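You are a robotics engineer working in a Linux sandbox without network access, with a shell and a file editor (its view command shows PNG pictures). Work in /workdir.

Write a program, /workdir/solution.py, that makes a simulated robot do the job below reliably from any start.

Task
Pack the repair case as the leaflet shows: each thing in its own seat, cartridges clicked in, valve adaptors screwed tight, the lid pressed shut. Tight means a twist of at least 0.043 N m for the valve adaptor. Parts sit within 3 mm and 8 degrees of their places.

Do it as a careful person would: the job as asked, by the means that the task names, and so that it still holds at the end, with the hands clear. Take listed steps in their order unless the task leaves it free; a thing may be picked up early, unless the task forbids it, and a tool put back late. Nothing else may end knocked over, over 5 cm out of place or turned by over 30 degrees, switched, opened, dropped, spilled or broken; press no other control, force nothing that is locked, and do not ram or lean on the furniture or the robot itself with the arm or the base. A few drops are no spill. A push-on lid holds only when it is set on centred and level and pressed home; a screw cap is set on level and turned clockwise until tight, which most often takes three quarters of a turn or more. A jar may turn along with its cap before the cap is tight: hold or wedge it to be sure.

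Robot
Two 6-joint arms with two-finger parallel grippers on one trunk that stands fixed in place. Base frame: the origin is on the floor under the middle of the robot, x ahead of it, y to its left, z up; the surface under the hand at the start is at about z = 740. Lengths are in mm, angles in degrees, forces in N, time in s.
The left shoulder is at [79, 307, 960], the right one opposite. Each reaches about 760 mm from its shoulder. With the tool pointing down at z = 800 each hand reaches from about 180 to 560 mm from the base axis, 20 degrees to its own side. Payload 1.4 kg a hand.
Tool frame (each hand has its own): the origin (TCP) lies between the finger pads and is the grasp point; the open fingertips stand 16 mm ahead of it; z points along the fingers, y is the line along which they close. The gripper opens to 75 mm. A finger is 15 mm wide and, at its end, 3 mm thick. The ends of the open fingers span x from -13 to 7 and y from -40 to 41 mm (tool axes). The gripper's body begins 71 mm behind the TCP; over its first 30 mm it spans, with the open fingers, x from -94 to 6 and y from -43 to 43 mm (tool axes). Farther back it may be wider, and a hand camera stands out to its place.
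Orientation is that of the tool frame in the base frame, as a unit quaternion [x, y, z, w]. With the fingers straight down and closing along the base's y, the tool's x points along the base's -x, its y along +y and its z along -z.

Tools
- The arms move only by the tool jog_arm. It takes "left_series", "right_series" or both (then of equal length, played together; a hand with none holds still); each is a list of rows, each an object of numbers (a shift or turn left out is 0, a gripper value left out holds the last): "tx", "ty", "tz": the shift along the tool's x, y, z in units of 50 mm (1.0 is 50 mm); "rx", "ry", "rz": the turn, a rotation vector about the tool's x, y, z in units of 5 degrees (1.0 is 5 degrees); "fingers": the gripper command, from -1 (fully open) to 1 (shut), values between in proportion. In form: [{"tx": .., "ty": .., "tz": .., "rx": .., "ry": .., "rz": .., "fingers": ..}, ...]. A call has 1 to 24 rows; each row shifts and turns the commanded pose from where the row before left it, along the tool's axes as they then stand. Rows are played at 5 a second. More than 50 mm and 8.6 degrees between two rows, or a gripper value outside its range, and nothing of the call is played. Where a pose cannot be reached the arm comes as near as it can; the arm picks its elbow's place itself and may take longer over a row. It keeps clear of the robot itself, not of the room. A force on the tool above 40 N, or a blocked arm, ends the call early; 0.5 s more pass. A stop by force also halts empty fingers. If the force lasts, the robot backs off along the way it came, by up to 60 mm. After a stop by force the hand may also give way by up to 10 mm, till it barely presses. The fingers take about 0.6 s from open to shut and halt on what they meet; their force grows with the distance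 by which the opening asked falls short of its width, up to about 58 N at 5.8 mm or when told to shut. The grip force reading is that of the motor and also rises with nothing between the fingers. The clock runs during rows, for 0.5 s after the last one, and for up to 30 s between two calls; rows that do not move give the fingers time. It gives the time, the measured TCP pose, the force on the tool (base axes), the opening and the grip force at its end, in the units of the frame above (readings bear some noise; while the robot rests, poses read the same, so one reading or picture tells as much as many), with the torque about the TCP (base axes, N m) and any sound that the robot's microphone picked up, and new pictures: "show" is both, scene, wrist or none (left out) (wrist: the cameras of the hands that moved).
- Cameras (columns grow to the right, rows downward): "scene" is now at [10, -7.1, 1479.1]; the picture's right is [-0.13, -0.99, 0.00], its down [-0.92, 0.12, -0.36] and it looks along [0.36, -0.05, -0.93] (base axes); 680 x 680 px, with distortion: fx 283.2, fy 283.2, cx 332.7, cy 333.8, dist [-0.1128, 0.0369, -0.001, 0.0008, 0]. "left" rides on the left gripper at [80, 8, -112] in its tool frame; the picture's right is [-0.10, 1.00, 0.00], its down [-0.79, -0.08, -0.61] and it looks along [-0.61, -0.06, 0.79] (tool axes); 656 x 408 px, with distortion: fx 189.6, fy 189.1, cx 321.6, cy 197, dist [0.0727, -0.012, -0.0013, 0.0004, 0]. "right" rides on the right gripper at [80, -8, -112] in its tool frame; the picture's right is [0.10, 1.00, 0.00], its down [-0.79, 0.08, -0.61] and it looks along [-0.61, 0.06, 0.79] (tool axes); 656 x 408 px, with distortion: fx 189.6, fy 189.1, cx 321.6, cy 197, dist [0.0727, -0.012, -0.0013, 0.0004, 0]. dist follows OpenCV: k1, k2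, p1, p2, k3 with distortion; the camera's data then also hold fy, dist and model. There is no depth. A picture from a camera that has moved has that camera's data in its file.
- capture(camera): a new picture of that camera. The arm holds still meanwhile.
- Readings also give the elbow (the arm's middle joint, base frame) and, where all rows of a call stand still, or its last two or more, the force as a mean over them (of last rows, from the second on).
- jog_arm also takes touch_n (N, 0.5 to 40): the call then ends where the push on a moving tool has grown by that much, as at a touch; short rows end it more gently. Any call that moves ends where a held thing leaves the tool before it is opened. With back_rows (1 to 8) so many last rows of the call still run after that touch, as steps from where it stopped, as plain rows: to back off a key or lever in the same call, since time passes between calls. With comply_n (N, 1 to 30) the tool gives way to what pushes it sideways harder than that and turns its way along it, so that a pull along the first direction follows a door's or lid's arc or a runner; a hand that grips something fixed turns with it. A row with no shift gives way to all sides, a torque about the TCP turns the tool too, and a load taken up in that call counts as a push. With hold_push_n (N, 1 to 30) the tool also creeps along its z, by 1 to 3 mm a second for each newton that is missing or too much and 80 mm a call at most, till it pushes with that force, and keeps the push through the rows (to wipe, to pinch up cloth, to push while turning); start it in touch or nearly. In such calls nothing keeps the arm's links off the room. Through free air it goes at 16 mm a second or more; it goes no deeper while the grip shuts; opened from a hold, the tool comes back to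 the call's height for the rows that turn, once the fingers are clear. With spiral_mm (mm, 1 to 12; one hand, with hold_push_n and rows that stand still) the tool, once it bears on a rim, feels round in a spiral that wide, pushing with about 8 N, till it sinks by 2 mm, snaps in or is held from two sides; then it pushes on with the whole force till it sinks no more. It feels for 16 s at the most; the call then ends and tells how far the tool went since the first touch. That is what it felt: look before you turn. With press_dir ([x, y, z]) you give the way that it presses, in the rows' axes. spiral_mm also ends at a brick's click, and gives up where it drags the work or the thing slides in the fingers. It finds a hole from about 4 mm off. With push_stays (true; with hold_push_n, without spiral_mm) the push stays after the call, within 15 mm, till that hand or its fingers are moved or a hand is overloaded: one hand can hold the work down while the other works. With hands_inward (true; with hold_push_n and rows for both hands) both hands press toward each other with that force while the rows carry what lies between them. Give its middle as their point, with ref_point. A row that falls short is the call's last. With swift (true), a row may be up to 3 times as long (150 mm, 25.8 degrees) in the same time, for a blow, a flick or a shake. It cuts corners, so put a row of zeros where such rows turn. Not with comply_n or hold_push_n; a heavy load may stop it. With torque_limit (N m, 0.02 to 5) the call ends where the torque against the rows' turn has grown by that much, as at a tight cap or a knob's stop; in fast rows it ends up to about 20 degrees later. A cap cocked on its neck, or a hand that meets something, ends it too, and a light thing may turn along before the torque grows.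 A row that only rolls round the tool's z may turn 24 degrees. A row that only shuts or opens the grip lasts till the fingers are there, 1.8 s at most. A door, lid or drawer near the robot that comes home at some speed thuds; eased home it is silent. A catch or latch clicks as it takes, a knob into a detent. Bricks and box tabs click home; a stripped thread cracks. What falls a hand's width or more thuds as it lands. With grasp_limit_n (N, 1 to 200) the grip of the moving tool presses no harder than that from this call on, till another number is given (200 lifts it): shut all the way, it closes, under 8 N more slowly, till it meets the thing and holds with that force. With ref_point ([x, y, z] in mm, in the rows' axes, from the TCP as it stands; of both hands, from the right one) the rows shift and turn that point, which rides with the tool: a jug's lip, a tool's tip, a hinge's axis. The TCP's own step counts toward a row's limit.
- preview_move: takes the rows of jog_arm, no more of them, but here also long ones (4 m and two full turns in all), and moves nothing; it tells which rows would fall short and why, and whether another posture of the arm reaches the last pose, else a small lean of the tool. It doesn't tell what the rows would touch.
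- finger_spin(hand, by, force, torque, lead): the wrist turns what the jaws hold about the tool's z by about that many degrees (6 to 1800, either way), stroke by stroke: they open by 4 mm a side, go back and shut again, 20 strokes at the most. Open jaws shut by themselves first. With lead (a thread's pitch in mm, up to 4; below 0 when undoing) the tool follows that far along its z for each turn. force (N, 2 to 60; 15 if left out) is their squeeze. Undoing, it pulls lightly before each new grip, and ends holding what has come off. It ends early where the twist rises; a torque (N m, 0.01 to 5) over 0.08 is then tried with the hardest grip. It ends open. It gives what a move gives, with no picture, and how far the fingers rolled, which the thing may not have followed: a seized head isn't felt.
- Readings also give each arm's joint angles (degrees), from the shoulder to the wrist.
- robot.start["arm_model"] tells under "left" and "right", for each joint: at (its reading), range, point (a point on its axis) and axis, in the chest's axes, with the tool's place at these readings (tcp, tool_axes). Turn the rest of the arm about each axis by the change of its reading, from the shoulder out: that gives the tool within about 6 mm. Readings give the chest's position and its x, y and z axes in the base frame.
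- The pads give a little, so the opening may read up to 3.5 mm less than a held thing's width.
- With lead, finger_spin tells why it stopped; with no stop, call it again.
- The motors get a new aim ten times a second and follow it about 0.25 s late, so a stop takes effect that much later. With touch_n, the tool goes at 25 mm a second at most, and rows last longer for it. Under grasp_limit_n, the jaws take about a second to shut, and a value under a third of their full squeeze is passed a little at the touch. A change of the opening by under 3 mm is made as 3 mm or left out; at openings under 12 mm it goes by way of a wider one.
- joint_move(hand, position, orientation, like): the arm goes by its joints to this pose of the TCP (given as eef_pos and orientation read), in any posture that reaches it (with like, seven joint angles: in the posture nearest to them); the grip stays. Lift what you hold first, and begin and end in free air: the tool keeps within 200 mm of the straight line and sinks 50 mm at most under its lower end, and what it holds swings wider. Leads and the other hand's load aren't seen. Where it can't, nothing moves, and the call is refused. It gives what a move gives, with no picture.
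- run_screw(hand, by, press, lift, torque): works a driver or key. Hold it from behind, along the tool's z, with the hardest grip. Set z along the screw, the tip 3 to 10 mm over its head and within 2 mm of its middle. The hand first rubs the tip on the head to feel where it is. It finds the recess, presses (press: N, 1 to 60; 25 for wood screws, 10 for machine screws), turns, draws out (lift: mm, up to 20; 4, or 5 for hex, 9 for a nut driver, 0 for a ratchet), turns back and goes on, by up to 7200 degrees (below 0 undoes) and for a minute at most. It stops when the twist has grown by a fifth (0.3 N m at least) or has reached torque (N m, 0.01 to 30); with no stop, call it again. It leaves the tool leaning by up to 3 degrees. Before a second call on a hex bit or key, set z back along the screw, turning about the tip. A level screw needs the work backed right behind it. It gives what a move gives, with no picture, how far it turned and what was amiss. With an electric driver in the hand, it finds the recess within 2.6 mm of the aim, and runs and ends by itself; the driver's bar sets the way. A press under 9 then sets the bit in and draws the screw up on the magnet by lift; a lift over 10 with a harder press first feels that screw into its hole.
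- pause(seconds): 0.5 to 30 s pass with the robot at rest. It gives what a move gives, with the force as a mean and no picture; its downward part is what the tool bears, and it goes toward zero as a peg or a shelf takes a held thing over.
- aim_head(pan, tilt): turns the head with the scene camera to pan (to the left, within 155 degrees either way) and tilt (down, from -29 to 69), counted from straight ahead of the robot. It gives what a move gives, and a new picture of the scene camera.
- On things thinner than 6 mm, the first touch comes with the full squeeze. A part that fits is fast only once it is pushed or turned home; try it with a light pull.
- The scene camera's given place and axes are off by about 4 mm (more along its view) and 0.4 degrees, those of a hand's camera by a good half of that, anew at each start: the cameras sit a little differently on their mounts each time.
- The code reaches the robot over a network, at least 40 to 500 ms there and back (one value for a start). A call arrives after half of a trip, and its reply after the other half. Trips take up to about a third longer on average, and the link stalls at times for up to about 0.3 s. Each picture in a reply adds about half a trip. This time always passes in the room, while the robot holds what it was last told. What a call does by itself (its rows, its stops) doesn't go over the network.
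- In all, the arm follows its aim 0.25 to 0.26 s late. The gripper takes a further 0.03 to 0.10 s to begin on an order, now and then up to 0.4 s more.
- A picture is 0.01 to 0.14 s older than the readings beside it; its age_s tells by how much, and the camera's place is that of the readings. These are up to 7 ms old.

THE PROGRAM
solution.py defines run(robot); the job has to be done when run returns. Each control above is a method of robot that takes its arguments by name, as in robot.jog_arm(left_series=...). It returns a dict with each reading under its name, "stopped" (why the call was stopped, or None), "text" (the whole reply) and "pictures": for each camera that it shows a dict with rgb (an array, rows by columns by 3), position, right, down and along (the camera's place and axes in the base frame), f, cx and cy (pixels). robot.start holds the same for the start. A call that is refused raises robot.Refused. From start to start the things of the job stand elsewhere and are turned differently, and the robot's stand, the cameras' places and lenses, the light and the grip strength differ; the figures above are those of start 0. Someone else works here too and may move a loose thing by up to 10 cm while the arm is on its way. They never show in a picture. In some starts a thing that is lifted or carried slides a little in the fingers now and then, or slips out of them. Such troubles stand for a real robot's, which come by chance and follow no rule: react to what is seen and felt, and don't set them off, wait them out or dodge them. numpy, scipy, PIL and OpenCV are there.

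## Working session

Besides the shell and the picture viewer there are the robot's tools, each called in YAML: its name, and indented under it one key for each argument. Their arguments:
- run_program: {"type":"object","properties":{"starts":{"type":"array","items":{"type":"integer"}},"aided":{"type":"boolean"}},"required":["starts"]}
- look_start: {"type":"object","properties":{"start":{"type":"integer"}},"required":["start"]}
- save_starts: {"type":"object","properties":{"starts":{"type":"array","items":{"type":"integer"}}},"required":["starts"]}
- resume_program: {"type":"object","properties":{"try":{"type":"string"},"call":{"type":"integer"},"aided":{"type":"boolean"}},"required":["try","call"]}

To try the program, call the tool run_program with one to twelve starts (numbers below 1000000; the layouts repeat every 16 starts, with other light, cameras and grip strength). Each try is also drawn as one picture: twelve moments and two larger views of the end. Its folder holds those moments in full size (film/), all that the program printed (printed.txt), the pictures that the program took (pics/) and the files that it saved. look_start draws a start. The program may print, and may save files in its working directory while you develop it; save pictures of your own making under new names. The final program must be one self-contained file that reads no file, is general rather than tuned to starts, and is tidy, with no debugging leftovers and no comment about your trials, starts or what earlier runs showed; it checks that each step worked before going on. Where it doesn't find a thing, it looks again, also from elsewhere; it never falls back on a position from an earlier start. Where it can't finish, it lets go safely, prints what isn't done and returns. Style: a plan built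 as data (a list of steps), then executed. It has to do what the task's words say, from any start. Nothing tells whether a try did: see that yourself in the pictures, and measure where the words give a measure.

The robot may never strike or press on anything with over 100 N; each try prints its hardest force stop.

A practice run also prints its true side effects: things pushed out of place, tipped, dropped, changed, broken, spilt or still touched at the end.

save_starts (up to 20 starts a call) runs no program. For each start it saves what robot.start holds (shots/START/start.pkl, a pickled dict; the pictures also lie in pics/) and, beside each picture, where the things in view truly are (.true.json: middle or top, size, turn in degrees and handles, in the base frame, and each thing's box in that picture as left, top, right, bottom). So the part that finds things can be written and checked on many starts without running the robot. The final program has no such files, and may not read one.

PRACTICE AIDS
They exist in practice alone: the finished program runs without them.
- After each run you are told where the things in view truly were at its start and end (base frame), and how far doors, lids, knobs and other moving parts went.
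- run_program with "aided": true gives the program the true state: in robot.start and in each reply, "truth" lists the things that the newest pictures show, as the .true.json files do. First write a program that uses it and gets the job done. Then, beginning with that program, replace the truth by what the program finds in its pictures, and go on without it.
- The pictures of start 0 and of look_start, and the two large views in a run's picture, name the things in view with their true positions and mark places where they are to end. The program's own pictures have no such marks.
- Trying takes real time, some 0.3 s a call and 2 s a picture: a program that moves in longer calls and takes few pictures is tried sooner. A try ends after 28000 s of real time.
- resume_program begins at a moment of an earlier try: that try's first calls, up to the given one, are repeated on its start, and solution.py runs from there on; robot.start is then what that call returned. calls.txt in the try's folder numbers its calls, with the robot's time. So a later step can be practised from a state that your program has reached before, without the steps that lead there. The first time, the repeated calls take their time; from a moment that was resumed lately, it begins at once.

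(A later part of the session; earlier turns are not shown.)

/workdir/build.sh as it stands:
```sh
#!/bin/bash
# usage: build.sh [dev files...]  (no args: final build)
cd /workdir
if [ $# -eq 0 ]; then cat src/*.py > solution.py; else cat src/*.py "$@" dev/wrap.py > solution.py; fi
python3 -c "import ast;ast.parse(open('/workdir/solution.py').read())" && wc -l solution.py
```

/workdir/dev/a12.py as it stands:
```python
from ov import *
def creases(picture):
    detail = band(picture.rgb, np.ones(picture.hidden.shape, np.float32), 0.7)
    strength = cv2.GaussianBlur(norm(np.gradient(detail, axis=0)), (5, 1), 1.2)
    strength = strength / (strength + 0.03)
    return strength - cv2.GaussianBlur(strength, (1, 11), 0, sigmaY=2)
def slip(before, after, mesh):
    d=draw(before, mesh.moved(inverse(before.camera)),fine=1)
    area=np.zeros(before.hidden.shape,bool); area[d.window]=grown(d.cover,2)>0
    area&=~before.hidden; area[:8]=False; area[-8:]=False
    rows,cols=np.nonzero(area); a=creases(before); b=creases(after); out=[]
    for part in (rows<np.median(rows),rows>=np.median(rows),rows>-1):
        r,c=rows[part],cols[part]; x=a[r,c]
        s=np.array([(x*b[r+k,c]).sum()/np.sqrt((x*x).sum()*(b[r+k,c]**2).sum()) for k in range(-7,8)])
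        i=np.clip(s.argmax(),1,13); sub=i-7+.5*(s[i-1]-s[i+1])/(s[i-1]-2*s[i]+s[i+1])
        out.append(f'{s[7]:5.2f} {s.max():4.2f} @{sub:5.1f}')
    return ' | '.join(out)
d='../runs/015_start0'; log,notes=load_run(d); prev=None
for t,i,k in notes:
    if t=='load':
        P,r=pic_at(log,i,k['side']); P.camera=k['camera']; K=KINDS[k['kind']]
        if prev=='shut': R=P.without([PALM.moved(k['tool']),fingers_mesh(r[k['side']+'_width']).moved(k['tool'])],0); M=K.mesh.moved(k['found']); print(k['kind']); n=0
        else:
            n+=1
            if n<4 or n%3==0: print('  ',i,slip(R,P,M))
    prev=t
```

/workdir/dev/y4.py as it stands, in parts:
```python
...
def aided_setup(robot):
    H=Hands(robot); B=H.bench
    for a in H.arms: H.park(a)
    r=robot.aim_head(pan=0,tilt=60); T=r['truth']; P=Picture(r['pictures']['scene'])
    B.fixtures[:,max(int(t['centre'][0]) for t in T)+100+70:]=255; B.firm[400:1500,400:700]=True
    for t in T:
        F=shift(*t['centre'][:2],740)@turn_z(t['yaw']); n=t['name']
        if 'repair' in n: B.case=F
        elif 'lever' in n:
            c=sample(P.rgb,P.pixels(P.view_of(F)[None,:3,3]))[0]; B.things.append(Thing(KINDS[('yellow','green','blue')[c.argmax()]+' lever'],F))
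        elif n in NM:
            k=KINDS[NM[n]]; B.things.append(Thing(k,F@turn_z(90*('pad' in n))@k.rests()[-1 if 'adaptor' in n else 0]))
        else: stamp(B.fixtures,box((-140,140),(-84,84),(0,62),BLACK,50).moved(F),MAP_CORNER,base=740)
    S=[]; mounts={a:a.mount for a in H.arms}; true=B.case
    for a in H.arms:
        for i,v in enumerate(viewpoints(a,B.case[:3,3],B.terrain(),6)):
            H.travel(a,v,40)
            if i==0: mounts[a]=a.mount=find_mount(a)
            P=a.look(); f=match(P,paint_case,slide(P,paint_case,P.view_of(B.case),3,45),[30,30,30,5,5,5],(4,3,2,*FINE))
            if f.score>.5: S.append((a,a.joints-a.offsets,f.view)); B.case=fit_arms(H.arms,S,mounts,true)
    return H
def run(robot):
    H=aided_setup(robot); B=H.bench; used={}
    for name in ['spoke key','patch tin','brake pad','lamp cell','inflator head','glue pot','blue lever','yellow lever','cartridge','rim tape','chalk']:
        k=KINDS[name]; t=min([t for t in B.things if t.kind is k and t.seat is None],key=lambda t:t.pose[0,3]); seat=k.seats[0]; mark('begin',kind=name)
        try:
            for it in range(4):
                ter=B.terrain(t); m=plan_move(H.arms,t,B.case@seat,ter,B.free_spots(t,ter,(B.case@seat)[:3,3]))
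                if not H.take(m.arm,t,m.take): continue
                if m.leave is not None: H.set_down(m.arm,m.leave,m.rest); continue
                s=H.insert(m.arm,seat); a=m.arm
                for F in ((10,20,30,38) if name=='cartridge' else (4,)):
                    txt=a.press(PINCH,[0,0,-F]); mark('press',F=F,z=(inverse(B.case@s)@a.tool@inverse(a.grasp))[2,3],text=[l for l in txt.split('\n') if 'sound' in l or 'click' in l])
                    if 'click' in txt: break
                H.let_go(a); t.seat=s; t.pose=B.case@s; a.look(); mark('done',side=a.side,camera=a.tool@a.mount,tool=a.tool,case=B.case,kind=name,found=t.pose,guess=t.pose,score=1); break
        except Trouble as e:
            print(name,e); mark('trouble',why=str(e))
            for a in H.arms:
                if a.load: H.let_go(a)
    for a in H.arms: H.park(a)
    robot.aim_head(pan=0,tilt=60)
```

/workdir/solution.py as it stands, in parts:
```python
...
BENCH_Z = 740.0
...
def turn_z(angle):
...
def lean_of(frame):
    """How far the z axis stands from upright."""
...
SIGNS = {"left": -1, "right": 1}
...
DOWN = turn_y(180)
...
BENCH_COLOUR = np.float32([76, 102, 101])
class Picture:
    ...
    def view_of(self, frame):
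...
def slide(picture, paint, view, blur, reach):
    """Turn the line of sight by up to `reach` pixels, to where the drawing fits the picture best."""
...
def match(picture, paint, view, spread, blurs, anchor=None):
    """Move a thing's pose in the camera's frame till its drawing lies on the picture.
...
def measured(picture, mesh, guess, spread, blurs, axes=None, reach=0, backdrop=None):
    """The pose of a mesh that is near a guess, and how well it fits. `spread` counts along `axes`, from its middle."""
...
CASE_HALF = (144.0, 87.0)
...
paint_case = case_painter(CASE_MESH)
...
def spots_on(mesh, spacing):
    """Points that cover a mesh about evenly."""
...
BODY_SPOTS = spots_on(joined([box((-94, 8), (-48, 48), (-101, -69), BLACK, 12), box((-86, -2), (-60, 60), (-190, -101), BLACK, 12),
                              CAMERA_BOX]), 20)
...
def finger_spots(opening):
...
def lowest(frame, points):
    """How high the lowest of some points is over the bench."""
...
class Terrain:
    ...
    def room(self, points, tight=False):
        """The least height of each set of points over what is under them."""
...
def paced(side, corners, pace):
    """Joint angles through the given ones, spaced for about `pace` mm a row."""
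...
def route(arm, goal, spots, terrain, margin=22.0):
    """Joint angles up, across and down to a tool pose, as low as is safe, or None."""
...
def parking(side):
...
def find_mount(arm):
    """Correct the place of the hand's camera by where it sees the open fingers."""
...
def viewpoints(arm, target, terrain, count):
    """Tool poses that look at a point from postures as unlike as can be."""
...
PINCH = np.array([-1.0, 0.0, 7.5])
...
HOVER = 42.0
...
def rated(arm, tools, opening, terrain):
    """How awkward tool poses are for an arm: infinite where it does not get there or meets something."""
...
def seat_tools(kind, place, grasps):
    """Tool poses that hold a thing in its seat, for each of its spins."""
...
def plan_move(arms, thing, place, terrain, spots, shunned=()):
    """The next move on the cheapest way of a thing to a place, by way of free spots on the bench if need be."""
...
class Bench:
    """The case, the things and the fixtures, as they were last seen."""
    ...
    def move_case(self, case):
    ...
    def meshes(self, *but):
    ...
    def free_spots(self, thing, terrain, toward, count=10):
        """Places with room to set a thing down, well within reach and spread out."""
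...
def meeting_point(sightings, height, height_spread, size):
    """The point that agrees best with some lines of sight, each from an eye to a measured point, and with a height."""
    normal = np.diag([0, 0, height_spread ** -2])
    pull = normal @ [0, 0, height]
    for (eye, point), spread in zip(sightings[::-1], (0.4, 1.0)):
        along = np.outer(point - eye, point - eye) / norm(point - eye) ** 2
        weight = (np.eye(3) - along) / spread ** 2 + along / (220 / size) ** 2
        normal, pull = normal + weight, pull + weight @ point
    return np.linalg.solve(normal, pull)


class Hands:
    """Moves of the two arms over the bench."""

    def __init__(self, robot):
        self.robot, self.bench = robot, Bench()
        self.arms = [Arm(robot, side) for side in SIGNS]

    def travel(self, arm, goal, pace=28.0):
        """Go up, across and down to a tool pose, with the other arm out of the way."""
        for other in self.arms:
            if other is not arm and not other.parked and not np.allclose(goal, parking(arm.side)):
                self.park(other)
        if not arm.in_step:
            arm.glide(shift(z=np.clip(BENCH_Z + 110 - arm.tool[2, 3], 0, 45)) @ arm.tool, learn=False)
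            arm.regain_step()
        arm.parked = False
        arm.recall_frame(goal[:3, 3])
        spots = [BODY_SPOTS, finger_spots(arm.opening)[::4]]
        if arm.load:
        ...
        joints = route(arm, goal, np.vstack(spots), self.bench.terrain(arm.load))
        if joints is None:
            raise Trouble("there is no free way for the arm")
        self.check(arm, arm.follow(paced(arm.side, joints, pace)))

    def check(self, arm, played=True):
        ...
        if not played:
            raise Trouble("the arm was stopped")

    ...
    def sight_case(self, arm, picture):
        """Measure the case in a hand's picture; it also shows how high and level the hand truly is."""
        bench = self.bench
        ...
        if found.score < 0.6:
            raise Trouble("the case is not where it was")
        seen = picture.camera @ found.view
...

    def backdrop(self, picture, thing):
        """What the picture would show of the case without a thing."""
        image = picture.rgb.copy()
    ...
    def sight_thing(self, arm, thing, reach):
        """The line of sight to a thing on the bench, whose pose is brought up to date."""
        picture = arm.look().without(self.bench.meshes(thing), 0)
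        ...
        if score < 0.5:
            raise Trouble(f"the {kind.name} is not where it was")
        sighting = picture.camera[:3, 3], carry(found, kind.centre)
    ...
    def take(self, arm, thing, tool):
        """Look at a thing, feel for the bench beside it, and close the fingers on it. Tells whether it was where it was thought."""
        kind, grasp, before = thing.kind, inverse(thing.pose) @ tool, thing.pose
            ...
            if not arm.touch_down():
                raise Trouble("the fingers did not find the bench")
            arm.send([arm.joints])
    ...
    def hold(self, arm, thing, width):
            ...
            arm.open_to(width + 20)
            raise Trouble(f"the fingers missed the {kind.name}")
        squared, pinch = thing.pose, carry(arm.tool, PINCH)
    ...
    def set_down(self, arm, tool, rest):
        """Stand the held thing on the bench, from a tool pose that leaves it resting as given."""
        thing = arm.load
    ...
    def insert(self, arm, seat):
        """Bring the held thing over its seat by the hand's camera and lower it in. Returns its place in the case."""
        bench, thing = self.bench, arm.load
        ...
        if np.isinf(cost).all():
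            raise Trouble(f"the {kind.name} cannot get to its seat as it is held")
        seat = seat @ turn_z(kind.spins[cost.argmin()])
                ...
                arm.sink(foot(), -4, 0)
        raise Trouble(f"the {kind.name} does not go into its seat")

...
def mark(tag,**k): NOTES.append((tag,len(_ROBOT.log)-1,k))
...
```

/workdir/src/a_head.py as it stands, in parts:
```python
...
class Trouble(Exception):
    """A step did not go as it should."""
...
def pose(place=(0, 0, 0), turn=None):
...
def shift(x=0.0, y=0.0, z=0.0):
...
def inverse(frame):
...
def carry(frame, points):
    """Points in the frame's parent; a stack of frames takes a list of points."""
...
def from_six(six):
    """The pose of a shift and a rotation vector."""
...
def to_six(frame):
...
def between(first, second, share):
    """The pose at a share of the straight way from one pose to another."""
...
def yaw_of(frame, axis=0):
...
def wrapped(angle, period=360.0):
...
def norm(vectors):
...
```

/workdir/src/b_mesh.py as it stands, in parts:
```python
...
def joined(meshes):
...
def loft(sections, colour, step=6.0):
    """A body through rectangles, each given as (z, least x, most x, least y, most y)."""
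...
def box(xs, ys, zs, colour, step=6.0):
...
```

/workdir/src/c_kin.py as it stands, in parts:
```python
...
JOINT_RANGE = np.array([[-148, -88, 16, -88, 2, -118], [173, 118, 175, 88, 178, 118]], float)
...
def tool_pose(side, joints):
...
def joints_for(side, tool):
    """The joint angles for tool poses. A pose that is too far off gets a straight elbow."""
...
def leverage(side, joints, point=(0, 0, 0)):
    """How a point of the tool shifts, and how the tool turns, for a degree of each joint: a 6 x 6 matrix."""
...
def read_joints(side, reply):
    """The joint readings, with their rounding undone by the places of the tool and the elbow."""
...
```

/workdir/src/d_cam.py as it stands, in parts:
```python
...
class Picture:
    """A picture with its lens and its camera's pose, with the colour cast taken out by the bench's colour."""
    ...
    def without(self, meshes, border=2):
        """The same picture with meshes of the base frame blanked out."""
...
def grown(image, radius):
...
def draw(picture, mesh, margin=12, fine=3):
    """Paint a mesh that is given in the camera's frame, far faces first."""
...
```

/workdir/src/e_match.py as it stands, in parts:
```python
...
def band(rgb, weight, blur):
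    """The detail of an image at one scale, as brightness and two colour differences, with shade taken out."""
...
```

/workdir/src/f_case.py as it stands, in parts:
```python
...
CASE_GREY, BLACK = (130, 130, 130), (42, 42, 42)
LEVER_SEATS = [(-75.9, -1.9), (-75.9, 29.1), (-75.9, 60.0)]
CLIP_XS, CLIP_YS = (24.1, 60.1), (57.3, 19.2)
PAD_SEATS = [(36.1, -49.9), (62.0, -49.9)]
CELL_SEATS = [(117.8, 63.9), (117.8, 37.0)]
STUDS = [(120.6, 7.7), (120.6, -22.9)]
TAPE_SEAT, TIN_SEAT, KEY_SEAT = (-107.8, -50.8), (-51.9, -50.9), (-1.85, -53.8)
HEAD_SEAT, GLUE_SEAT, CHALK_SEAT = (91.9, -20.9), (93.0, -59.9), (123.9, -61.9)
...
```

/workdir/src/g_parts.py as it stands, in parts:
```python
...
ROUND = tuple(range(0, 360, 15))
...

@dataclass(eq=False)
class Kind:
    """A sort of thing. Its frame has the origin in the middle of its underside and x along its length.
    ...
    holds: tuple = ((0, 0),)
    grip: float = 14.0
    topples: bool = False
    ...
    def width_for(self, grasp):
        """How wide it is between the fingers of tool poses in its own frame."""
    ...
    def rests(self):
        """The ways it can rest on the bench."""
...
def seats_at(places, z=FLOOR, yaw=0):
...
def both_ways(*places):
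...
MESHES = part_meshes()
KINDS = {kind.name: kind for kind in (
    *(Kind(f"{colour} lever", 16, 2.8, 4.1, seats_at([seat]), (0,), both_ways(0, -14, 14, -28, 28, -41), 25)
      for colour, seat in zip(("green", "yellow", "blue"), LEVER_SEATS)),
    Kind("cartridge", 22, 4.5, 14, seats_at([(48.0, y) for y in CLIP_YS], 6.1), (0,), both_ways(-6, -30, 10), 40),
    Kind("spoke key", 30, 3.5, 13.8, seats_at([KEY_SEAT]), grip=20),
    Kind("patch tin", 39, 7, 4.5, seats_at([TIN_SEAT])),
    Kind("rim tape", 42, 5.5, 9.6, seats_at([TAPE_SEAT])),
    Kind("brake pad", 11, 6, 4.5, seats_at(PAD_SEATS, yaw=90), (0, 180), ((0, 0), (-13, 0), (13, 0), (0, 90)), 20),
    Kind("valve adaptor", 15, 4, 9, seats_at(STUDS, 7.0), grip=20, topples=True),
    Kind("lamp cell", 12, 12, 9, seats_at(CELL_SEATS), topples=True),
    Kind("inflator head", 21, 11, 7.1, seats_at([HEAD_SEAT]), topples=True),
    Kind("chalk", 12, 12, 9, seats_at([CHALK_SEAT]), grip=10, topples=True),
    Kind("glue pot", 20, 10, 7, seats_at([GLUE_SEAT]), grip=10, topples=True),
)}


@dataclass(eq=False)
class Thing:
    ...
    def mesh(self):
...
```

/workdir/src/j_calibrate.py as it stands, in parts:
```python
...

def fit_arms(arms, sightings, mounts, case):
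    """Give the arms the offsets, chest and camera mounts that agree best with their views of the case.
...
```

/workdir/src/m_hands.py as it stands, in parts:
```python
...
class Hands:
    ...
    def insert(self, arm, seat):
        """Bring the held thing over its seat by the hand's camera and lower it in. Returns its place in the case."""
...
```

```bash
cd /workdir; cp -r src src_015; cat > src/h_arm.py <<'EOF'
# ---------------------------------------------------------------- the arms

FINGER = loft([(z, back, front, 0.3, thick) for z, back, front, thick in (
    (15, -5.3, 2, 1.1), (12.5, -7.2, 6.8, 2), (3.9, -15.2, 5.5, 4.8), (-9, -24, 5, 7.2),
    (-26, -35, 6, 12.8), (-46, -50, 6, 21.6), (-59, -59, 7, 24))], (50, 50, 50), 8)
PALM = joined([box((-94, 12), (-64, 64), (-104, -57), BLACK, 12), box((-80, -6), (-36, 36), (-190, -104), BLACK, 12)])
FULL_OPENING = 75.0
SHOULDER, ROLL = 1, 5
TRAIL = np.array([0.45, 1.7, 0.9, 0.8, 0.8, 0.92])
STICTION = np.array([0.7, 2.0, 1.2, 1.0, 1.0, 1.2])
KICK_GAIN = np.array([1.8, 1.8, 1.8, 2.7, 2.8, 2.6])
USUAL_PLAY = np.array([0.25, 0.0, 0.0, 0.2, 0.2, 0.1])
STIFFNESS = np.array([80.0, 80.0, 80.0, 10.0, 10.0, 10.0])


def fingers_mesh(opening):
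    one = FINGER.moved(shift(y=opening / 2))
    return joined([one, one.moved(np.diag([1.0, -1, 1, 1]))])


class Arm:
    """One arm. `joints` are its true angles as far as they are known; `motors` are the readings it was told to reach."""

    def __init__(self, robot, side):
        self.robot, self.side = robot, side
        self.offsets, self.slack, self.play = np.zeros(6), np.zeros(6), USUAL_PLAY
        self.chest, self.frame, self.local_frames = np.eye(4), np.eye(4), []
        self.load, self.parked = None, False
        self.readings = read_joints(side, robot.start)
        self.motors, self.in_step = self.readings, False
        self.mount = inverse(tool_pose(side, self.readings)) @ Picture(robot.start["pictures"][side]).camera
        self.trail, self.stiction = {1: TRAIL.copy(), -1: TRAIL.copy()}, {1: STICTION.copy(), -1: STICTION.copy()}
        self.note(robot.start)

    @property
    def joints(self):
        return self.readings + self.slack + self.offsets

    @property
    def tool(self):
        return self.tool_at(self.joints)

    def tool_at(self, joints):
        return self.frame @ tool_pose(self.side, joints)

    def solve(self, tools):
        return joints_for(self.side, inverse(self.frame) @ tools)

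    def correct(self, change):
        """Take in that the hand, hereabouts, truly is elsewhere by a change of pose."""
        self.frame = change @ self.frame
        self.local_frames.insert(0, (self.tool[:2, 3], self.frame))

    def recall_frame(self, place):
        """Use the correction that was last made near a place, if there is one."""
        self.frame = next((frame for spot, frame in self.local_frames if norm(spot - place[:2]) < 110), self.chest)

    def note(self, reply):
        readings = read_joints(self.side, reply)
        self.slack = np.clip(self.slack + self.readings - readings, -self.play / 2, self.play / 2)
        self.readings, self.opening, self.reply = readings, reply[self.side + "_width"], reply
        return reply

    def call(self, control, **arguments):
        try:
            return self.note(getattr(self.robot, control)(**arguments))
        except self.robot.Refused as refusal:
            raise Trouble(f"the robot refused {control}: {refusal}") from refusal

    def lose_step(self):
        self.motors, self.in_step = self.readings, False

    def regain_step(self):
        """Give the motors a known aim again. The hand has to be in free air."""
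        if not self.in_step:
            angles = np.clip(self.readings, JOINT_RANGE[0] + 1, JOINT_RANGE[1] - 1)
            aim = tool_pose(self.side, angles)
            self.call("joint_move", hand=self.side, position=aim[:3, 3].tolist(), like=np.insert(angles, 2, 0).tolist(),
                      orientation=Rotation.from_matrix(aim[:3, :3]).as_quat().tolist())
            self.motors, self.in_step = angles, True

    def jog(self, rows, **options):
        reply = self.call("jog_arm", **{self.side + "_series": rows}, **options)
        if reply["stopped"] or any(words in reply["text"] for words in ("out of reach", "would meet")):
            self.lose_step()
            return False
        return True

    def send(self, aims, moving=True):
        """Take the aim of the moving joints through true angles, one set a row. Tells whether all were played."""
        aims = np.where(moving, np.clip(np.asarray(aims) - self.offsets, *JOINT_RANGE), self.motors)
        aim, rows = tool_pose(self.side, self.motors), []
        for target in tool_pose(self.side, aims):
            whole = to_six(inverse(aim) @ target)
            for left in range(math.ceil(max(norm(whole[:3]) / 48, norm(whole[3:]) / 8.3, 0.1)), 0, -1):
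                step = to_six(inverse(aim) @ target) / left
                rows.append(dict(zip(("tx", "ty", "tz", "rx", "ry", "rz"), (step / [50, 50, 50, 5, 5, 5]).tolist())))
                aim = aim @ from_six(step)
        self.motors = aims[-1]
        return all(self.jog(rows[first:first + 24]) for first in range(0, len(rows), 24))

    def relax(self):
        """Stop pushing against whatever is touched."""
        self.send([self.joints - self.slack])

    def follow(self, path, learn=False):
        """Move the joints along a path with the aim ahead by their friction, then let the aim rest on its end."""
        path = np.asarray(path)
        steps = np.diff(np.vstack([self.joints, path]), axis=0)
        ways = np.sign(steps) * (np.abs(steps) > 0.004)
        ends = path + ways * self.play / 2
        aims = ends + np.where(ways > 0, self.trail[1], 0) - np.where(ways < 0, self.trail[-1], 0)
        if not self.send([*aims, aims[-1], aims[-1], ends[-1]], ways.any(0)):
            return False
        moved = np.abs(path[-1] - path[max(0, len(path) - 6)]) > 0.5
        for way, trail in self.trail.items():
            short = np.clip((path[-1] - self.joints) * way, -0.6, 0.6) * (moved & (ways[-1] == way) & learn)
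            trail[:] = np.clip(trail + 0.2 * short, 0.4 * TRAIL, 1.8 * TRAIL)
        return True

    def glide(self, goal, pace=4.0, learn=False):
        """Move the tool straight to a pose, by about `pace` mm a row."""
        start = self.tool
        whole = to_six(inverse(start) @ goal)
        count = max(5, math.ceil(max(norm(whole[:3]), 4 * norm(whole[3:])) / pace))
        shares = np.linspace(0, 1, count + 1)[1:]
        return self.follow(self.solve(np.array([between(start, goal, share * (1.6 - 0.6 * share)) for share in shares])), learn)

    def nudge(self, change):
        """Turn some joints by a little, each with a short kick that frees it from its friction."""
        way, before = np.sign(change), self.readings
        wanted = np.abs(change + self.slack + way * self.play / 2)
        kick = np.where(way > 0, self.stiction[1], self.stiction[-1]) + np.minimum(KICK_GAIN * wanted, wanted + 1.6)
        self.send(before + self.offsets + way * [kick, wanted], way != 0)
        short = np.clip((wanted - way * (self.readings - before)) * KICK_GAIN, -0.5, 0.5) * (wanted < 0.9)
        for sense, stiction in self.stiction.items():
            stiction[:] = np.clip(stiction + 0.3 * short * (way == sense), 0.4 * STICTION, 2 * STICTION)

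    def change_to(self, point, goal, yaw=None):
        """The turns of the shoulder and the wrist that bring a point of the tool to a place, and the tool to a heading."""
        change, count = np.zeros(6), 3 if yaw is None else 4
        used, wanted = [SHOULDER, 3, 4, ROLL][:count], [0, 1, 2, 5][:count]
        for _ in range(3):
            tool = self.tool_at(self.joints + change)
            miss = np.append(goal - carry(tool, point), wrapped((yaw or 0) - yaw_of(tool, 1)))[:count]
            slope = leverage(self.side, self.joints + change, point)[np.ix_(wanted, used)]
            change[used] += np.linalg.solve(slope.T @ slope + 0.02 * np.eye(count), slope.T @ miss)
        return change

    def trim(self, point, goal, yaw=None, aside=0.3, high=np.inf):
        """Set the wrist so that the shoulder alone would take a point of the tool to a place; the shoulder
        follows if the point is farther than `high` from it. Returns how far aside it was aimed at first."""
        levers, misses = norm(leverage(self.side, self.joints, point)[:3].T), []
        margins = np.array([np.inf, high / levers[SHOULDER], np.inf, aside / levers[3], aside / levers[4], 0.7 * aside])
        for _ in range(8):
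            change = self.change_to(point, goal, yaw)
            misses.append(norm((change * np.maximum(levers, 1))[3:]))
            change = np.clip(change, -3, 3) * (np.abs(change) > margins)
            if not change.any():
                break
            self.nudge(change)
        return misses[0]

    def sink(self, point, gap, depth=0.0):
        """Lower a point of the tool by `gap` with the shoulder alone, then straight on by `depth`."""
        slope = leverage(self.side, self.joints, point)
        first, second = np.eye(6)[SHOULDER] * -gap / slope[2, SHOULDER], np.zeros(6)
        second[[SHOULDER, 3, 4]] = np.linalg.solve(slope[:3, [SHOULDER, 3, 4]], [0, 0, -depth])
        second *= np.abs(second) > 0.15
        shares = np.linspace(0, 1, 5)[1:, None]
        return self.follow(self.joints + np.vstack([first * shares] + [first + second * shares] * bool(depth)))

    def drift(self, point, gap):
        """How far a point of the tool goes sideways while the shoulder lowers it by `gap`."""
        slope = leverage(self.side, self.joints, point)[:3, SHOULDER]
        return slope * -gap / slope[2] * [1, 1, 0]

    def touch_down(self, point, gap):
        """Lower a point of the tool till the hand rests on something, about `gap` below. Tells whether it does."""
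        for stroke in (max(gap, 5) + 8, 14, 14):
            before = carry(self.tool, point)[2]
            self.sink(point, stroke)
            if before - carry(self.tool, point)[2] < stroke - 4.5:
                self.relax()
                return True
        return False

    def press(self, point, force, rows=4):
        """Push with a point of the tool, by a force in the base frame's axes, and let off again.

        Returns what the robot told of the push.
        """
        bend = leverage(self.side, self.joints, point)[:3].T @ force * np.degrees(1) ** 2 / 1000 / STIFFNESS
        self.send(self.joints - self.slack + np.outer(np.minimum(np.arange(1, rows + 3) / rows, 1), bend))
        told, start = self.reply["text"], self.joints - self.slack
        self.send([start + bend / 2, start, start])
        return told

    def open_to(self, opening):
        self.jog([{"fingers": float(np.clip(1 - 2 * opening / FULL_OPENING, -1, 1))}])

    def shut(self, force):
        self.jog([{"fingers": 1.0}] + [{"tx": 0.0}] * 3, grasp_limit_n=force)

    def look(self, with_fingers=False):
        """A picture from the hand's camera, with the hand itself blanked out."""
        self.jog([{"tx": 0.0}], show="wrist")
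        picture = Picture(self.reply["pictures"][self.side])
        picture.camera = self.tool @ self.mount
        parts = [PALM] if with_fingers else [PALM, fingers_mesh(self.opening)]
        return picture.without([part.moved(self.tool) for part in parts], 1)
EOF
python3 - <<'EOF'
import re
s=open('/workdir/src/j_calibrate.py').read()
s=s.replace('''def fit_arms(''','''def fit_play(arm, sightings):
    """The play of the joints, from views of one thing at nearly one posture, reached from either side."""
    def misses(play):
        places = np.array([arm.tool_at(angles - way * play / 2) @ arm.mount @ view for angles, way, view in sightings])
        apart = to_six(inverse(places[:-1]) @ places[1:]) / [0.15, 0.15, 0.15, 0.04, 0.04, 0.04]
        return np.append(apart, (play - USUAL_PLAY) / (0.8 * USUAL_PLAY + 0.001))

    return np.clip(least_squares(misses, USUAL_PLAY, loss="soft_l1").x, 0, 0.8) * (USUAL_PLAY > 0)


def fit_arms(''')
open('/workdir/src/j_calibrate.py','w').write(s)
s=open('/workdir/src/e_match.py').read()
s+='''def creases(picture):
    """Where the picture changes from row to row, whatever the colours on either side."""
    detail = band(picture.rgb, np.ones(picture.hidden.shape, np.float32), 0.7)
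    strength = cv2.GaussianBlur(norm(np.gradient(detail, axis=0)), (5, 1), 1.2)
    strength = strength / (strength + 0.03)
    return strength - cv2.GaussianBlur(strength, (1, 11), 0, sigmaY=2)


class Imprint:
    """How a held thing looked to the hand's camera, to tell later whether it has shifted in the fingers."""

    def __init__(self, picture, mesh):
        drawing = draw(picture, mesh.moved(inverse(picture.camera)), fine=1)
        area = np.zeros_like(picture.hidden)
        area[drawing.window] = grown(drawing.cover, 2) > 0
        area[:8], area[-8:] = False, False
        self.rows, self.columns = np.nonzero(area & ~picture.hidden)
        self.values = creases(picture)[self.rows, self.columns]

    def likeness(self, picture):
        """How well it fits a picture when it is shifted by -7 to 7 rows."""
        values = creases(picture)[self.rows + np.arange(-7, 8)[:, None], self.columns]
        return values @ self.values / (norm(values) * norm(self.values) + 1e-9)

    def fits(self, picture):
        likeness = self.likeness(picture)
        return likeness[7] > max(0.1, likeness.max() - 0.12)


'''
open('/workdir/src/e_match.py','w').write(s)
s=open('/workdir/src/g_parts.py').read()
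a=s.index('KINDS = {'); b=s.index('@dataclass(eq=False)\nclass Thing')
s=s[:a]+'''KINDS = {kind.name: kind for kind in (
    *(Kind(f"{colour} lever", 16, 3.2, 4.1, seats_at([seat]), (0,), both_ways(0, -14, 14, -28, 28, -41))
      for colour, seat in zip(("green", "yellow", "blue"), LEVER_SEATS)),
    Kind("cartridge", 22, 4.5, 14, seats_at([(42.1, y) for y in CLIP_YS], 6.1), (0,), both_ways(0, -32), 60),
    Kind("spoke key", 30, 3.5, 13.8, seats_at([KEY_SEAT])),
    Kind("patch tin", 39, 7, 4.5, seats_at([TIN_SEAT])),
    Kind("rim tape", 42, 5.5, 9.6, seats_at([TAPE_SEAT])),
    Kind("brake pad", 11, 6, 4.5, seats_at(PAD_SEATS, yaw=90), (0, 180), ((0, 0), (-13, 0), (13, 0), (0, 90))),
    Kind("valve adaptor", 15, 4, 9, seats_at(STUDS, 7.0), topples=True),
    Kind("lamp cell", 12, 12, 9, seats_at(CELL_SEATS), topples=True),
    Kind("inflator head", 21, 11, 7.1, seats_at([HEAD_SEAT]), topples=True),
    Kind("chalk", 12, 12, 9, seats_at([CHALK_SEAT]), topples=True),
    Kind("glue pot", 20, 10, 7, seats_at([GLUE_SEAT]), topples=True),
)}


'''+s[b:]
s=s.replace("grip: float = 14.0","grip: float = 40.0")
open('/workdir/src/g_parts.py','w').write(s)
EOF
tail -30 src/e_match.py | head -8; sed -n 1,12p dev/pv.py; ls dev; ls runs/015_start0
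```

```text
def creases(picture):
    """Where the picture changes from row to row, whatever the colours on either side."""
    detail = band(picture.rgb, np.ones(picture.hidden.shape, np.float32), 0.7)
    strength = cv2.GaussianBlur(norm(np.gradient(detail, axis=0)), (5, 1), 1.2)
    strength = strength / (strength + 0.03)
    return strength - cv2.GaussianBlur(strength, (1, 11), 0, sigmaY=2)

from env import *
globals().update(load_src())
np.set_printoptions(linewidth=200,suppress=True,precision=1)
def views(d,tag='part'):
    L=pickle.load(open(d+'/log.pkl','rb')); N=pickle.load(open(d+'/notes.pkl','rb')); out=[]
    for t,i,k in N:
        if t!=tag: continue
        r=L[i][2]; P=Picture(r['pictures'][k['side']]); P.camera=k['camera']
        P=P.without([PALM.moved(k['tool']),fingers_mesh(r[k['side']+'_width']).moved(k['tool'])])
        tt=[x for x in r['truth'] if x['name']==k['t']['name']]
        if not tt: continue
        t=min(tt,key=lambda x:norm(np.subtract(x['centre'],k['t']['centre'])))
E_left.pkl
E_right.pkl
T013.npy
a1.py
a10.py
a11.py
a12.py
a2.py
a3.py
a4.py
a5.py
a6.py
a7.py
a8.py
a9.py
an6.py
an7.py
an7b.py
an8.py
an9.py
armfit.py
armfit2.py
armfit3.py
b0.pkl
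b1.pkl
bundle.log
bundle.py
bundle_up.py
cal1.py
cal2.pkl
cal2.py
cal3.py
cal4.py
cal5.py
cam.py
casefit.py
col.py
env.py
fing.py
fing2.py
finger.pkl
fit0.pkl
fit1.pkl
fit2.pkl
fix13
geo.json
heads.py
hyst.pkl
hyst.py
hyst2.py
kin.py
kin0.py
kin_.py
lay.py
leaf.py
ov.py
parts0.py
pfit.py
pfit2.py
plot.py
pv.pkl
pv.py
rect.py
refit.py
show.py
t1.py
t2.py
t3.py
v1.py
v2.py
v3.py
wrap.py
x1.py
x2.py
x3.py
x4.py
x5.py
x6.py
x7.py
xh.py
xj.py
xlib.py
y1.py
y2.py
y3.py
y4.py
y5.py
ylib.py
calls.txt
film
film.png
log.pkl
notes.pkl
pics
printed.txt
solution.py
```

```bash
cd /workdir; python3 - <<'EOF'
s=open('/workdir/src/h_arm.py').read()
a=s.index('    def drift('); b=s.index('    def touch_down(')
s=s[:a]+'''    def raised(self, tool, gap):
        """The pose from which the shoulder alone lowers the tool by `gap`, to the given pose."""
        joints = self.solve(tool)
        return self.tool_at(joints + np.eye(6)[SHOULDER] * gap / leverage(self.side, joints)[2, SHOULDER])

'''+s[b:]
open('/workdir/src/h_arm.py','w').write(s)
s=open('/workdir/src/g_parts.py').read()
s=s.replace("both_ways(0, -32), 60","both_ways(0), 60")
open('/workdir/src/g_parts.py','w').write(s)
EOF
cat > src/m_hands.py <<'EOF'
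# ---------------------------------------------------------------- taking and placing

FINE = (1.6, 1.0, 0.7)
SEARCH = [(0, 0), (0, 0), (0.9, 0), (-0.9, 0), (0, 0.9), (0, -0.9), (1.8, 0), (-1.8, 0)]


def meeting_point(sightings, height, height_spread, size):
    """The point that agrees best with some lines of sight, each from an eye to a measured point, and with a height."""
    normal = np.diag([0, 0, height_spread ** -2])
    pull = normal @ [0, 0, height]
    for (eye, point), spread in zip(sightings[::-1], (0.4, 1.0)):
        along = np.outer(point - eye, point - eye) / norm(point - eye) ** 2
        weight = (np.eye(3) - along) / spread ** 2 + along / (220 / size) ** 2
        normal, pull = normal + weight, pull + weight @ point
    return np.linalg.solve(normal, pull)


@dataclass
class Load:
    """A thing in the fingers: the tool's pose in its frame, and where and how the hand's camera last measured it."""
    thing: Thing
    grasp: np.ndarray
    measured_at: np.ndarray = None
    imprint: Imprint = None

    @property
    def foot(self):
        return inverse(self.grasp)[:3, 3]

    def pose(self, tool):
        return tool @ inverse(self.grasp)


class Hands:
    """Moves of the two arms over the bench."""

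    def __init__(self, robot):
        self.robot, self.bench = robot, Bench()
        self.arms = [Arm(robot, side) for side in SIGNS]

    def travel(self, arm, goal, pace=28.0):
        """Go up, across and down to a tool pose, with the other arm out of the way."""
        for other in self.arms:
            if other is not arm and not other.parked and not np.allclose(goal, parking(arm.side)):
                self.park(other)
        if not arm.in_step:
            arm.glide(shift(z=np.clip(BENCH_Z + 110 - arm.tool[2, 3], 0, 45)) @ arm.tool)
            arm.regain_step()
        arm.parked = False
        arm.recall_frame(goal[:3, 3])
        spots, load = [BODY_SPOTS, finger_spots(arm.opening)[::4]], arm.load
        if load:
            spots.append(carry(inverse(load.grasp), spots_on(load.thing.kind.mesh, 8)))
        joints = route(arm, goal, np.vstack(spots), self.bench.terrain(load and load.thing))
        if joints is None:
            raise Trouble("there is no free way for the arm")
        self.check(arm, arm.follow(paced(arm.side, joints, pace), learn=True))

    def check(self, arm, played=True):
        if arm.load and arm.opening < arm.load.thing.kind.width_for(arm.load.grasp) * 0.4:
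            raise Trouble(f"the {arm.load.thing.kind.name} has left the fingers")
        if not played:
            raise Trouble("the arm was stopped")

    def park(self, arm):
        if not arm.parked:
            self.travel(arm, parking(arm.side), 40)
            arm.parked = True

    def calibrate(self):
        """Look at the empty case from many postures, to learn how the arms and their cameras truly stand."""
        def view_of_case(arm):
            picture = arm.look()
            start = slide(picture, paint_case, picture.view_of(bench.case), 3, 45)
            return match(picture, paint_case, start, [30, 30, 30, 5, 5, 5], (4, 3, 2, *FINE))

        bench, sightings, mounts, first = self.bench, [], {arm: arm.mount for arm in self.arms}, self.bench.case
        for arm in self.arms:
            for number, tool in enumerate(viewpoints(arm, bench.case[:3, 3], bench.terrain(), 6)):
                self.travel(arm, tool, 40)
                if number == 0:
                    mounts[arm] = arm.mount = find_mount(arm)
                    posture, sways = arm.joints, []
                    for way in (1, -1, 1):
                        arm.follow(posture - np.outer([1, 2, 2, 2, 1, 0], way * (USUAL_PLAY > 0)))
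                        view = view_of_case(arm).view
                        sways.append((arm.readings + arm.offsets, way, view))
                    arm.play = fit_play(arm, sways)
                    arm.slack = -arm.play / 2
                    mark("play", play=arm.play * 10, sways=sways)
                found = view_of_case(arm)
                if found.score > 0.5:
                    sightings.append((arm, arm.joints - arm.offsets, found.view))
                    bench.case = fit_arms(self.arms, sightings, mounts, first)

    def sight_case(self, arm):
        """Measure the case in a hand's picture; it also shows how high and level the hand truly is."""
        bench, picture = self.bench, arm.look()
        if arm.load:
            arm.load.thing.pose = arm.load.pose(arm.tool)
        clear = picture.without(bench.meshes(), 3)
        focus = shift(*np.clip(carry(inverse(bench.case), arm.tool[:3, 3])[:2], np.negative(CASE_HALF), CASE_HALF))
        view = picture.view_of(bench.case)
        found = match(clear, paint_case, view, [8, 8, 6, 1.5, 1.5, 3], (3.0, *FINE))
        for reach in (30, 80):
            if found.score < 0.6:
                found = match(clear, paint_case, slide(clear, paint_case, view, 4, reach), [30, 30, 10, 3, 3, 10], (6, 4, 3, 2, *FINE))
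        mark("case", score=found.score, change=to_six(inverse(focus) @ inverse(view) @ found.view @ focus))
        if found.score < 0.6:
            raise Trouble("the case is not where it was")
        seen = picture.camera @ found.view
        level = shift(*(seen @ focus)[:2, 3], BENCH_Z) @ turn_z(yaw_of(seen)) @ inverse(focus)
        arm.correct(level @ inverse(seen))
        picture.camera = arm.tool @ arm.mount
        bench.move_case(level)
        return picture

    def backdrop(self, picture, thing):
        """What the picture would show of the case without a thing."""
        image = picture.rgb.copy()
        drawing = paint_case(picture, picture.view_of(self.bench.case), 2)
        if drawing is not None:
            inside = drawing.cover > 0.5
            image[drawing.window][inside] = cv2.GaussianBlur(drawing.colour, (0, 0), 0.4)[inside]
            image[drawing.window][~inside] = BENCH_COLOUR
        return image

    def sight_load(self, arm, slipped=False):
        """Measure, over the bare bench, how the held thing sits in the fingers."""
        load, whole = arm.load, arm.look()
        kind, picture = load.thing.kind, whole.without(self.bench.meshes(load.thing), 0)
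        guess, across = load.pose(arm.tool), turn_z(yaw_of(arm.tool, 1) - 90)[:3, :3]
        turning = 0.01 if kind.spins == ROUND else 0.5
        found, score = measured(picture, kind.mesh, guess, [2, 0.7, 3 if slipped else 0.6, 0.7, 2.5, turning], FINE, across)
        if slipped or score < 0.55:
            wide = measured(picture, kind.mesh, guess, [5, 1, 5, 2, 20, turning], (3, 2.2, *FINE), across, 12)
            found, score = wide if wide[1] > score + 0.06 else (found, score)
        mark("load", side=arm.side, kind=kind.name, guess=guess, found=found, score=score, camera=picture.camera, tool=arm.tool)
        if score < 0.3:
            raise Trouble(f"the {kind.name} does not show in the fingers")
        load.thing.pose, load.grasp, load.measured_at = found, inverse(found) @ arm.tool, arm.tool
        load.imprint = Imprint(whole, load.thing.mesh)

    def sight_thing(self, arm, thing, reach):
        """The line of sight to a thing on the bench, whose pose is brought up to date."""
        picture = arm.look().without(self.bench.meshes(thing), 0)
        kind = thing.kind
        turning = 0.01 if kind.spins == ROUND and lean_of(thing.pose) < 45 else 12
        found, score = measured(picture, kind.mesh, thing.pose, [15, 15, 8, 0.05, 0.05, turning],
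                                (2.5, *FINE) if reach else FINE, reach=reach)
        mark("thing", side=arm.side, kind=kind.name, guess=thing.pose, found=found, score=score, camera=picture.camera, tool=arm.tool)
        if score < 0.45:
            raise Trouble(f"the {kind.name} is not where it was")
        sighting = picture.camera[:3, 3], carry(found, kind.centre)
        height = thing.centre[2]
        centre = meeting_point([sighting], height, 2.5, kind.size.max())
        thing.pose = shift(*(centre - sighting[1])[:2], height - sighting[1][2]) @ found
        return sighting

    def take(self, arm, thing, tool):
        """Look at a thing, feel for the bench beside it, and close the fingers on it. Tells whether it was where it was thought."""
        kind, grasp, before = thing.kind, inverse(thing.pose) @ tool, thing.pose
        terrain, width = self.bench.terrain(thing), float(kind.width_for(grasp))
        opening = next((width + more for more in (30, 22, 16) if terrain.room(carry(tool, finger_spots(width + more + 8)), True) > 0),
                       width + 12)
        arm.open_to(opening)
        self.travel(arm, shift(z=HOVER) @ tool)
        sightings = [self.sight_thing(arm, thing, 40)]
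        change = to_six(inverse(before) @ thing.pose)
        if norm(change[:3]) > 25 or norm(change[3:]) > 12:
            return False
        tool = thing.pose @ grasp
        grounded = shift(z=-lowest(tool, finger_spots(opening))) @ tool
        feel = terrain.room(carry(grounded, BODY_SPOTS)) > 3
        self.check(arm, arm.glide(arm.raised(grounded, 11) if feel else arm.raised(tool, 5), 5))
        if feel:
            if not arm.touch_down(PINCH, lowest(arm.tool, finger_spots(arm.opening))):
                raise Trouble("the fingers did not find the bench")
            rise = np.array([0, 0, -lowest(arm.tool, finger_spots(arm.opening))])
            arm.correct(pose(rise))
            sightings = [(eye + rise, point + rise) for eye, point in sightings]
            thing.pose = pose(meeting_point(sightings, thing.centre[2], 0.4, kind.size.max()) - thing.centre) @ thing.pose
            mark("touch", rise=rise[2])
        sightings.append(self.sight_thing(arm, thing, 8))
        centre = meeting_point(sightings, thing.centre[2], 0.4 if feel else 5, kind.size.max())
        arm.correct(shift(z=thing.centre[2] - centre[2]))
        thing.pose = shift(*(centre - thing.centre)[:2]) @ thing.pose
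        tool = thing.pose @ grasp
        arm.trim(PINCH, carry(tool, PINCH), yaw_of(tool, 1), aside=0.7, high=0.4 + kind.tips / 8)
        arm.shut(kind.grip)
        self.hold(arm, thing, width)
        return True

    def hold(self, arm, thing, width):
        """Note that the fingers have drawn a thing to their middle and squared it, and lift it."""
        kind, heading, pinch = thing.kind, yaw_of(arm.tool, 1), carry(arm.tool, PINCH)
        mark("shut", opening=arm.opening, off=to_six(inverse(thing.pose) @ arm.tool @ pose(PINCH) @ DOWN))
        if not 0.45 * width < arm.opening < width + 3:
            arm.open_to(width + 20)
            raise Trouble(f"the fingers missed the {kind.name}")
        if kind.spins != ROUND or lean_of(thing.pose) > 45:
            heading -= wrapped(heading - yaw_of(thing.pose, 1), 90)
        squaring = cv2.Rodrigues(np.cross(turn_z(heading)[:3, 0], arm.tool[:3, 1]))[0]
        squared = pose(pinch, squaring) @ pose(-pinch) @ thing.pose
        aside = carry(inverse(arm.tool) @ squared, kind.centre)[1]
        arm.load, thing.seat = Load(thing, inverse(squared) @ arm.tool @ shift(y=aside)), None
        above = shift(z=32) @ arm.tool
        self.check(arm, arm.sink(PINCH, -9) and arm.glide(above))
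        self.sight_load(arm)

    def let_go(self, arm, more=8.0):
        thing = arm.load.thing
        thing.pose = arm.load.pose(arm.tool)
        arm.open_to(arm.opening + more)
        arm.load = None
        arm.glide(shift(z=HOVER) @ arm.tool, 2.5)
        return thing

    def set_down(self, arm, tool, rest):
        """Stand the held thing on the bench, from a tool pose that leaves it resting as given."""
        load, thing = arm.load, arm.load.thing
        held = np.vstack([carry(inverse(load.grasp), thing.kind.outline), finger_spots(arm.opening)])
        tool = shift(z=-lowest(tool, held)) @ tool
        self.travel(arm, arm.raised(tool, 18))
        arm.touch_down(load.foot, lowest(arm.tool, held))
        self.check(arm)
        arm.correct(shift(z=-lowest(arm.tool, held)))
        self.let_go(arm, 18)
        lying = lean_of(rest) > 45
        turn = 0.0 if thing.kind.spins == ROUND and not lying else wrapped(yaw_of(thing.pose, 2 * lying) - yaw_of(rest, 2 * lying))
        centre = carry(rest, thing.kind.centre)
        thing.pose = shift(*thing.centre[:2]) @ turn_z(turn) @ shift(*-centre[:2]) @ rest

    def gap(self, arm, mouth):
        """How high the held thing's lowest point is over a pose in the case."""
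        return carry(inverse(self.bench.case @ mouth) @ arm.load.pose(arm.tool), arm.load.thing.kind.outline)[:, 2].min()

    def still_held(self, arm, picture):
        load = arm.load
        mark("held", side=arm.side, kind=load.thing.kind.name, found=load.pose(arm.tool), camera=picture.camera, case=self.bench.case,
             likeness=load.imprint.likeness(picture))
        return load.imprint.fits(picture)

    def line_up(self, arm, mouth, offset):
        """Bring the held thing to where the shoulder alone takes it into the mouth of its seat. Tells whether it has stayed in the fingers as it was."""
        load, kind = arm.load, arm.load.thing.kind
        for _ in range(10):
            if not self.still_held(arm, self.sight_case(arm)):
                return False
            target = self.bench.case @ mouth
            goal = target[:3, 3] + turn_z(yaw_of(arm.tool))[:3, :2] @ offset
            heading = None if kind.spins == ROUND else yaw_of(target @ load.grasp, 1)
            change = arm.change_to(load.foot, goal, heading)
            landing = inverse(target) @ load.pose(arm.tool_at(arm.joints + change))
            uneven = np.abs(landing[2, :2]) @ kind.size[:2]
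            rough = not 1.5 < self.gap(arm, mouth) < 20 or np.abs(change[3:5]).max() > 2.5 or uneven > 2.5 or lean_of(landing) > 3
            mark("over", gap=self.gap(arm, mouth), change=change * [1, 1, 1, 4.2, 2.9, 1], lean=lean_of(landing), rough=rough)
            if rough:
                self.check(arm, arm.glide(arm.raised(target @ load.grasp, 10), 2.5))
            if arm.trim(load.foot, goal, heading) < 0.9 and not rough:
                return True
        raise Trouble(f"the {kind.name} cannot be brought over its seat")

    def insert(self, arm, seat):
        """Bring the held thing over its seat by the hand's camera and lower it in. Returns its place in the case."""
        bench, load, kind = self.bench, arm.load, arm.load.thing.kind
        mouth = None
        for offset in SEARCH:
            if mouth is None:
                cost = rated(arm, seat_tools(kind, bench.case @ seat, load.grasp), arm.opening + 5, bench.terrain(load.thing))
                if np.isinf(cost).all():
                    raise Trouble(f"the {kind.name} cannot get to its seat as it is held")
                mouth = seat @ turn_z(kind.spins[cost.argmin()]) @ shift(z=kind.rim)
                self.travel(arm, arm.raised(bench.case @ mouth @ load.grasp, 15))
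            if self.line_up(arm, mouth, offset):
                entry = min(kind.rim, 4.5)
                self.check(arm, arm.sink(load.foot, self.gap(arm, mouth) + entry, kind.rim - entry + 2.5))
                picture = self.sight_case(arm)
                gap = self.gap(arm, mouth)
                mark("sunk", gap=gap, off=to_six(inverse(bench.case @ mouth) @ load.pose(arm.tool)))
                unmoved = self.still_held(arm, picture)
                if unmoved and gap < -0.6 * min(kind.rim, kind.tips):
                    return mouth @ shift(z=-kind.rim)
                if unmoved and abs(gap) < 2.5:
                    ray = load.thing.centre - picture.camera[:3, 3]
                    load.grasp = inverse(pose(-gap * ray / ray[2]) @ load.pose(arm.tool)) @ arm.tool
                arm.sink(load.foot, min(gap, 0) - 10)
                if unmoved:
                    continue
            self.travel(arm, load.measured_at)
            self.sight_load(arm, slipped=True)
            mouth = None
        raise Trouble(f"the {kind.name} does not go into its seat")


EOF
python3 - <<'EOF'
s=open('/workdir/dev/y4.py').read()
a=s.index("    S=[]; mounts"); b=s.index("def run(robot)")
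open('/workdir/dev/ysetup.py','w').write(s[:a]+"    H.calibrate()\n    return H\n")
open('/workdir/dev/y6.py','w').write('''
def run(robot):
    H=aided_setup(robot); B=H.bench
    for name in ['blue lever','yellow lever','cartridge','spoke key','patch tin','rim tape','brake pad','lamp cell','inflator head','chalk','glue pot']:
        k=KINDS[name]; t=min([t for t in B.things if t.kind is k and t.seat is None],key=lambda t:t.pose[0,3]); seat=k.seats[0]; mark('begin',kind=name)
        try:
            for it in range(4):
                ter=B.terrain(t); m=plan_move(H.arms,t,B.case@seat,ter,B.free_spots(t,ter,(B.case@seat)[:3,3]))
                if m is None: raise Trouble('no plan')
                if not H.take(m.arm,t,m.take): continue
                if m.leave is not None: H.set_down(m.arm,m.leave,m.rest); continue
                s=H.insert(m.arm,seat); a=m.arm
                for F in ((10,18,26,33,38) if name=='cartridge' else (4,)):
                    txt=a.press(PINCH,[0,0,-F]); mark('press',F=F,z=H.gap(a,s),text=[l for l in txt.split('\\n') if 'sound' in l or 'click' in l])
                    if 'click' in txt: break
                H.let_go(a); t.seat=s; t.pose=B.case@s; P=H.sight_case(a); mark('done',side=a.side,camera=P.camera,tool=a.tool,case=B.case,kind=name,found=t.pose,guess=t.pose,score=1); break
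        except Trouble as e:
            print(name,e); mark('trouble',why=str(e))
            for a in H.arms:
                if a.load:
                    try:
                        if a.load.measured_at is None: raise Trouble('')
                        H.set_down(a,a.load.measured_at,t.kind.rests()[0])
                    except Trouble: H.let_go(a)
    for a in H.arms: H.park(a)
    robot.aim_head(pan=0,tilt=60)
''')
EOF
./build.sh dev/ysetup.py dev/y6.py; python3 -m pyflakes solution.py 2>&1 | head; cat dev/t3.py | head -40
```

```text
1561 solution.py
python3.13: No module named pyflakes
from env import *
globals().update(load_src())
from heads import heads
import time
NM={'rim tape':'rim tape','patch tin':'patch tin','round spoke key':'spoke key','brake pad':'brake pad','marking chalk':'chalk','glue pot':'glue pot','inflator head':'inflator head','lamp cell':'lamp cell','gas cartridge':'cartridge','valve adaptor':'valve adaptor','tyre lever':'green lever'}
class R: start=pickle.load(open('../shots/0/start.pkl','rb'))
arms=[Arm(R,s) for s in SIGNS]
fix=np.zeros(MAP_SHAPE,np.uint8); stamp(fix,DECK,MAP_CORNER,base=BENCH_Z)
from lay import layouts
for s,T in layouts().items():
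    c=[t for t in T if t[0]=='repair case'][0]; case=shift(*c[1][:2],740)@turn_z(c[3]); th=[]
    for n,p,sz,yaw,tilt in T:
        if n in NM: k=KINDS[NM[n]]; th.append(Thing(k,shift(p[0],p[1],740)@turn_z(yaw+90*('pad' in n))@k.rests()[-1 if 'adaptor' in n else 0]))
    out=[]; t0=time.time(); order=list(KINDS); lv=iter(order[:3])
    for t in th:
        if 'lever' in t.kind.name: t.kind=KINDS[next(lv)]
    if not any('adaptor' in t.kind.name for t in th): th.append(Thing(KINDS['valve adaptor'],shift(330,-420,740)))
    th.sort(key=lambda t:order.index(t.kind.name)); used={}
    for t in th:
        i=used[t.kind]=used.get(t.kind,-1)+1; place=case@t.kind.seats[i]
        ter=Terrain(fix,[CASE_MESH.moved(case)]+[o.mesh for o in th if o is not t])
        sp=[(x,y) for x in(300,380,460) for y in(-300,-100,0,100,300) if ter.room(np.array([[x+a,y+b,741] for a in(-30,0,30) for b in(-30,0,30)]))>0]
        m=plan_move(arms,t,place,ter,sp); out.append(t.kind.name.split()[-1][:4]+':'+('X(%d,%d)'%tuple(t.pose[:2,3]) if m is None else f"{m.arm.side[0]}{m.cost:.0f}/{lean_of(m.take@DOWN):.0f}"+'*'*(m.leave is not None))); t.pose=place
    print(s,c[1][:2],round(time.time()-t0),' '.join(out))
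```

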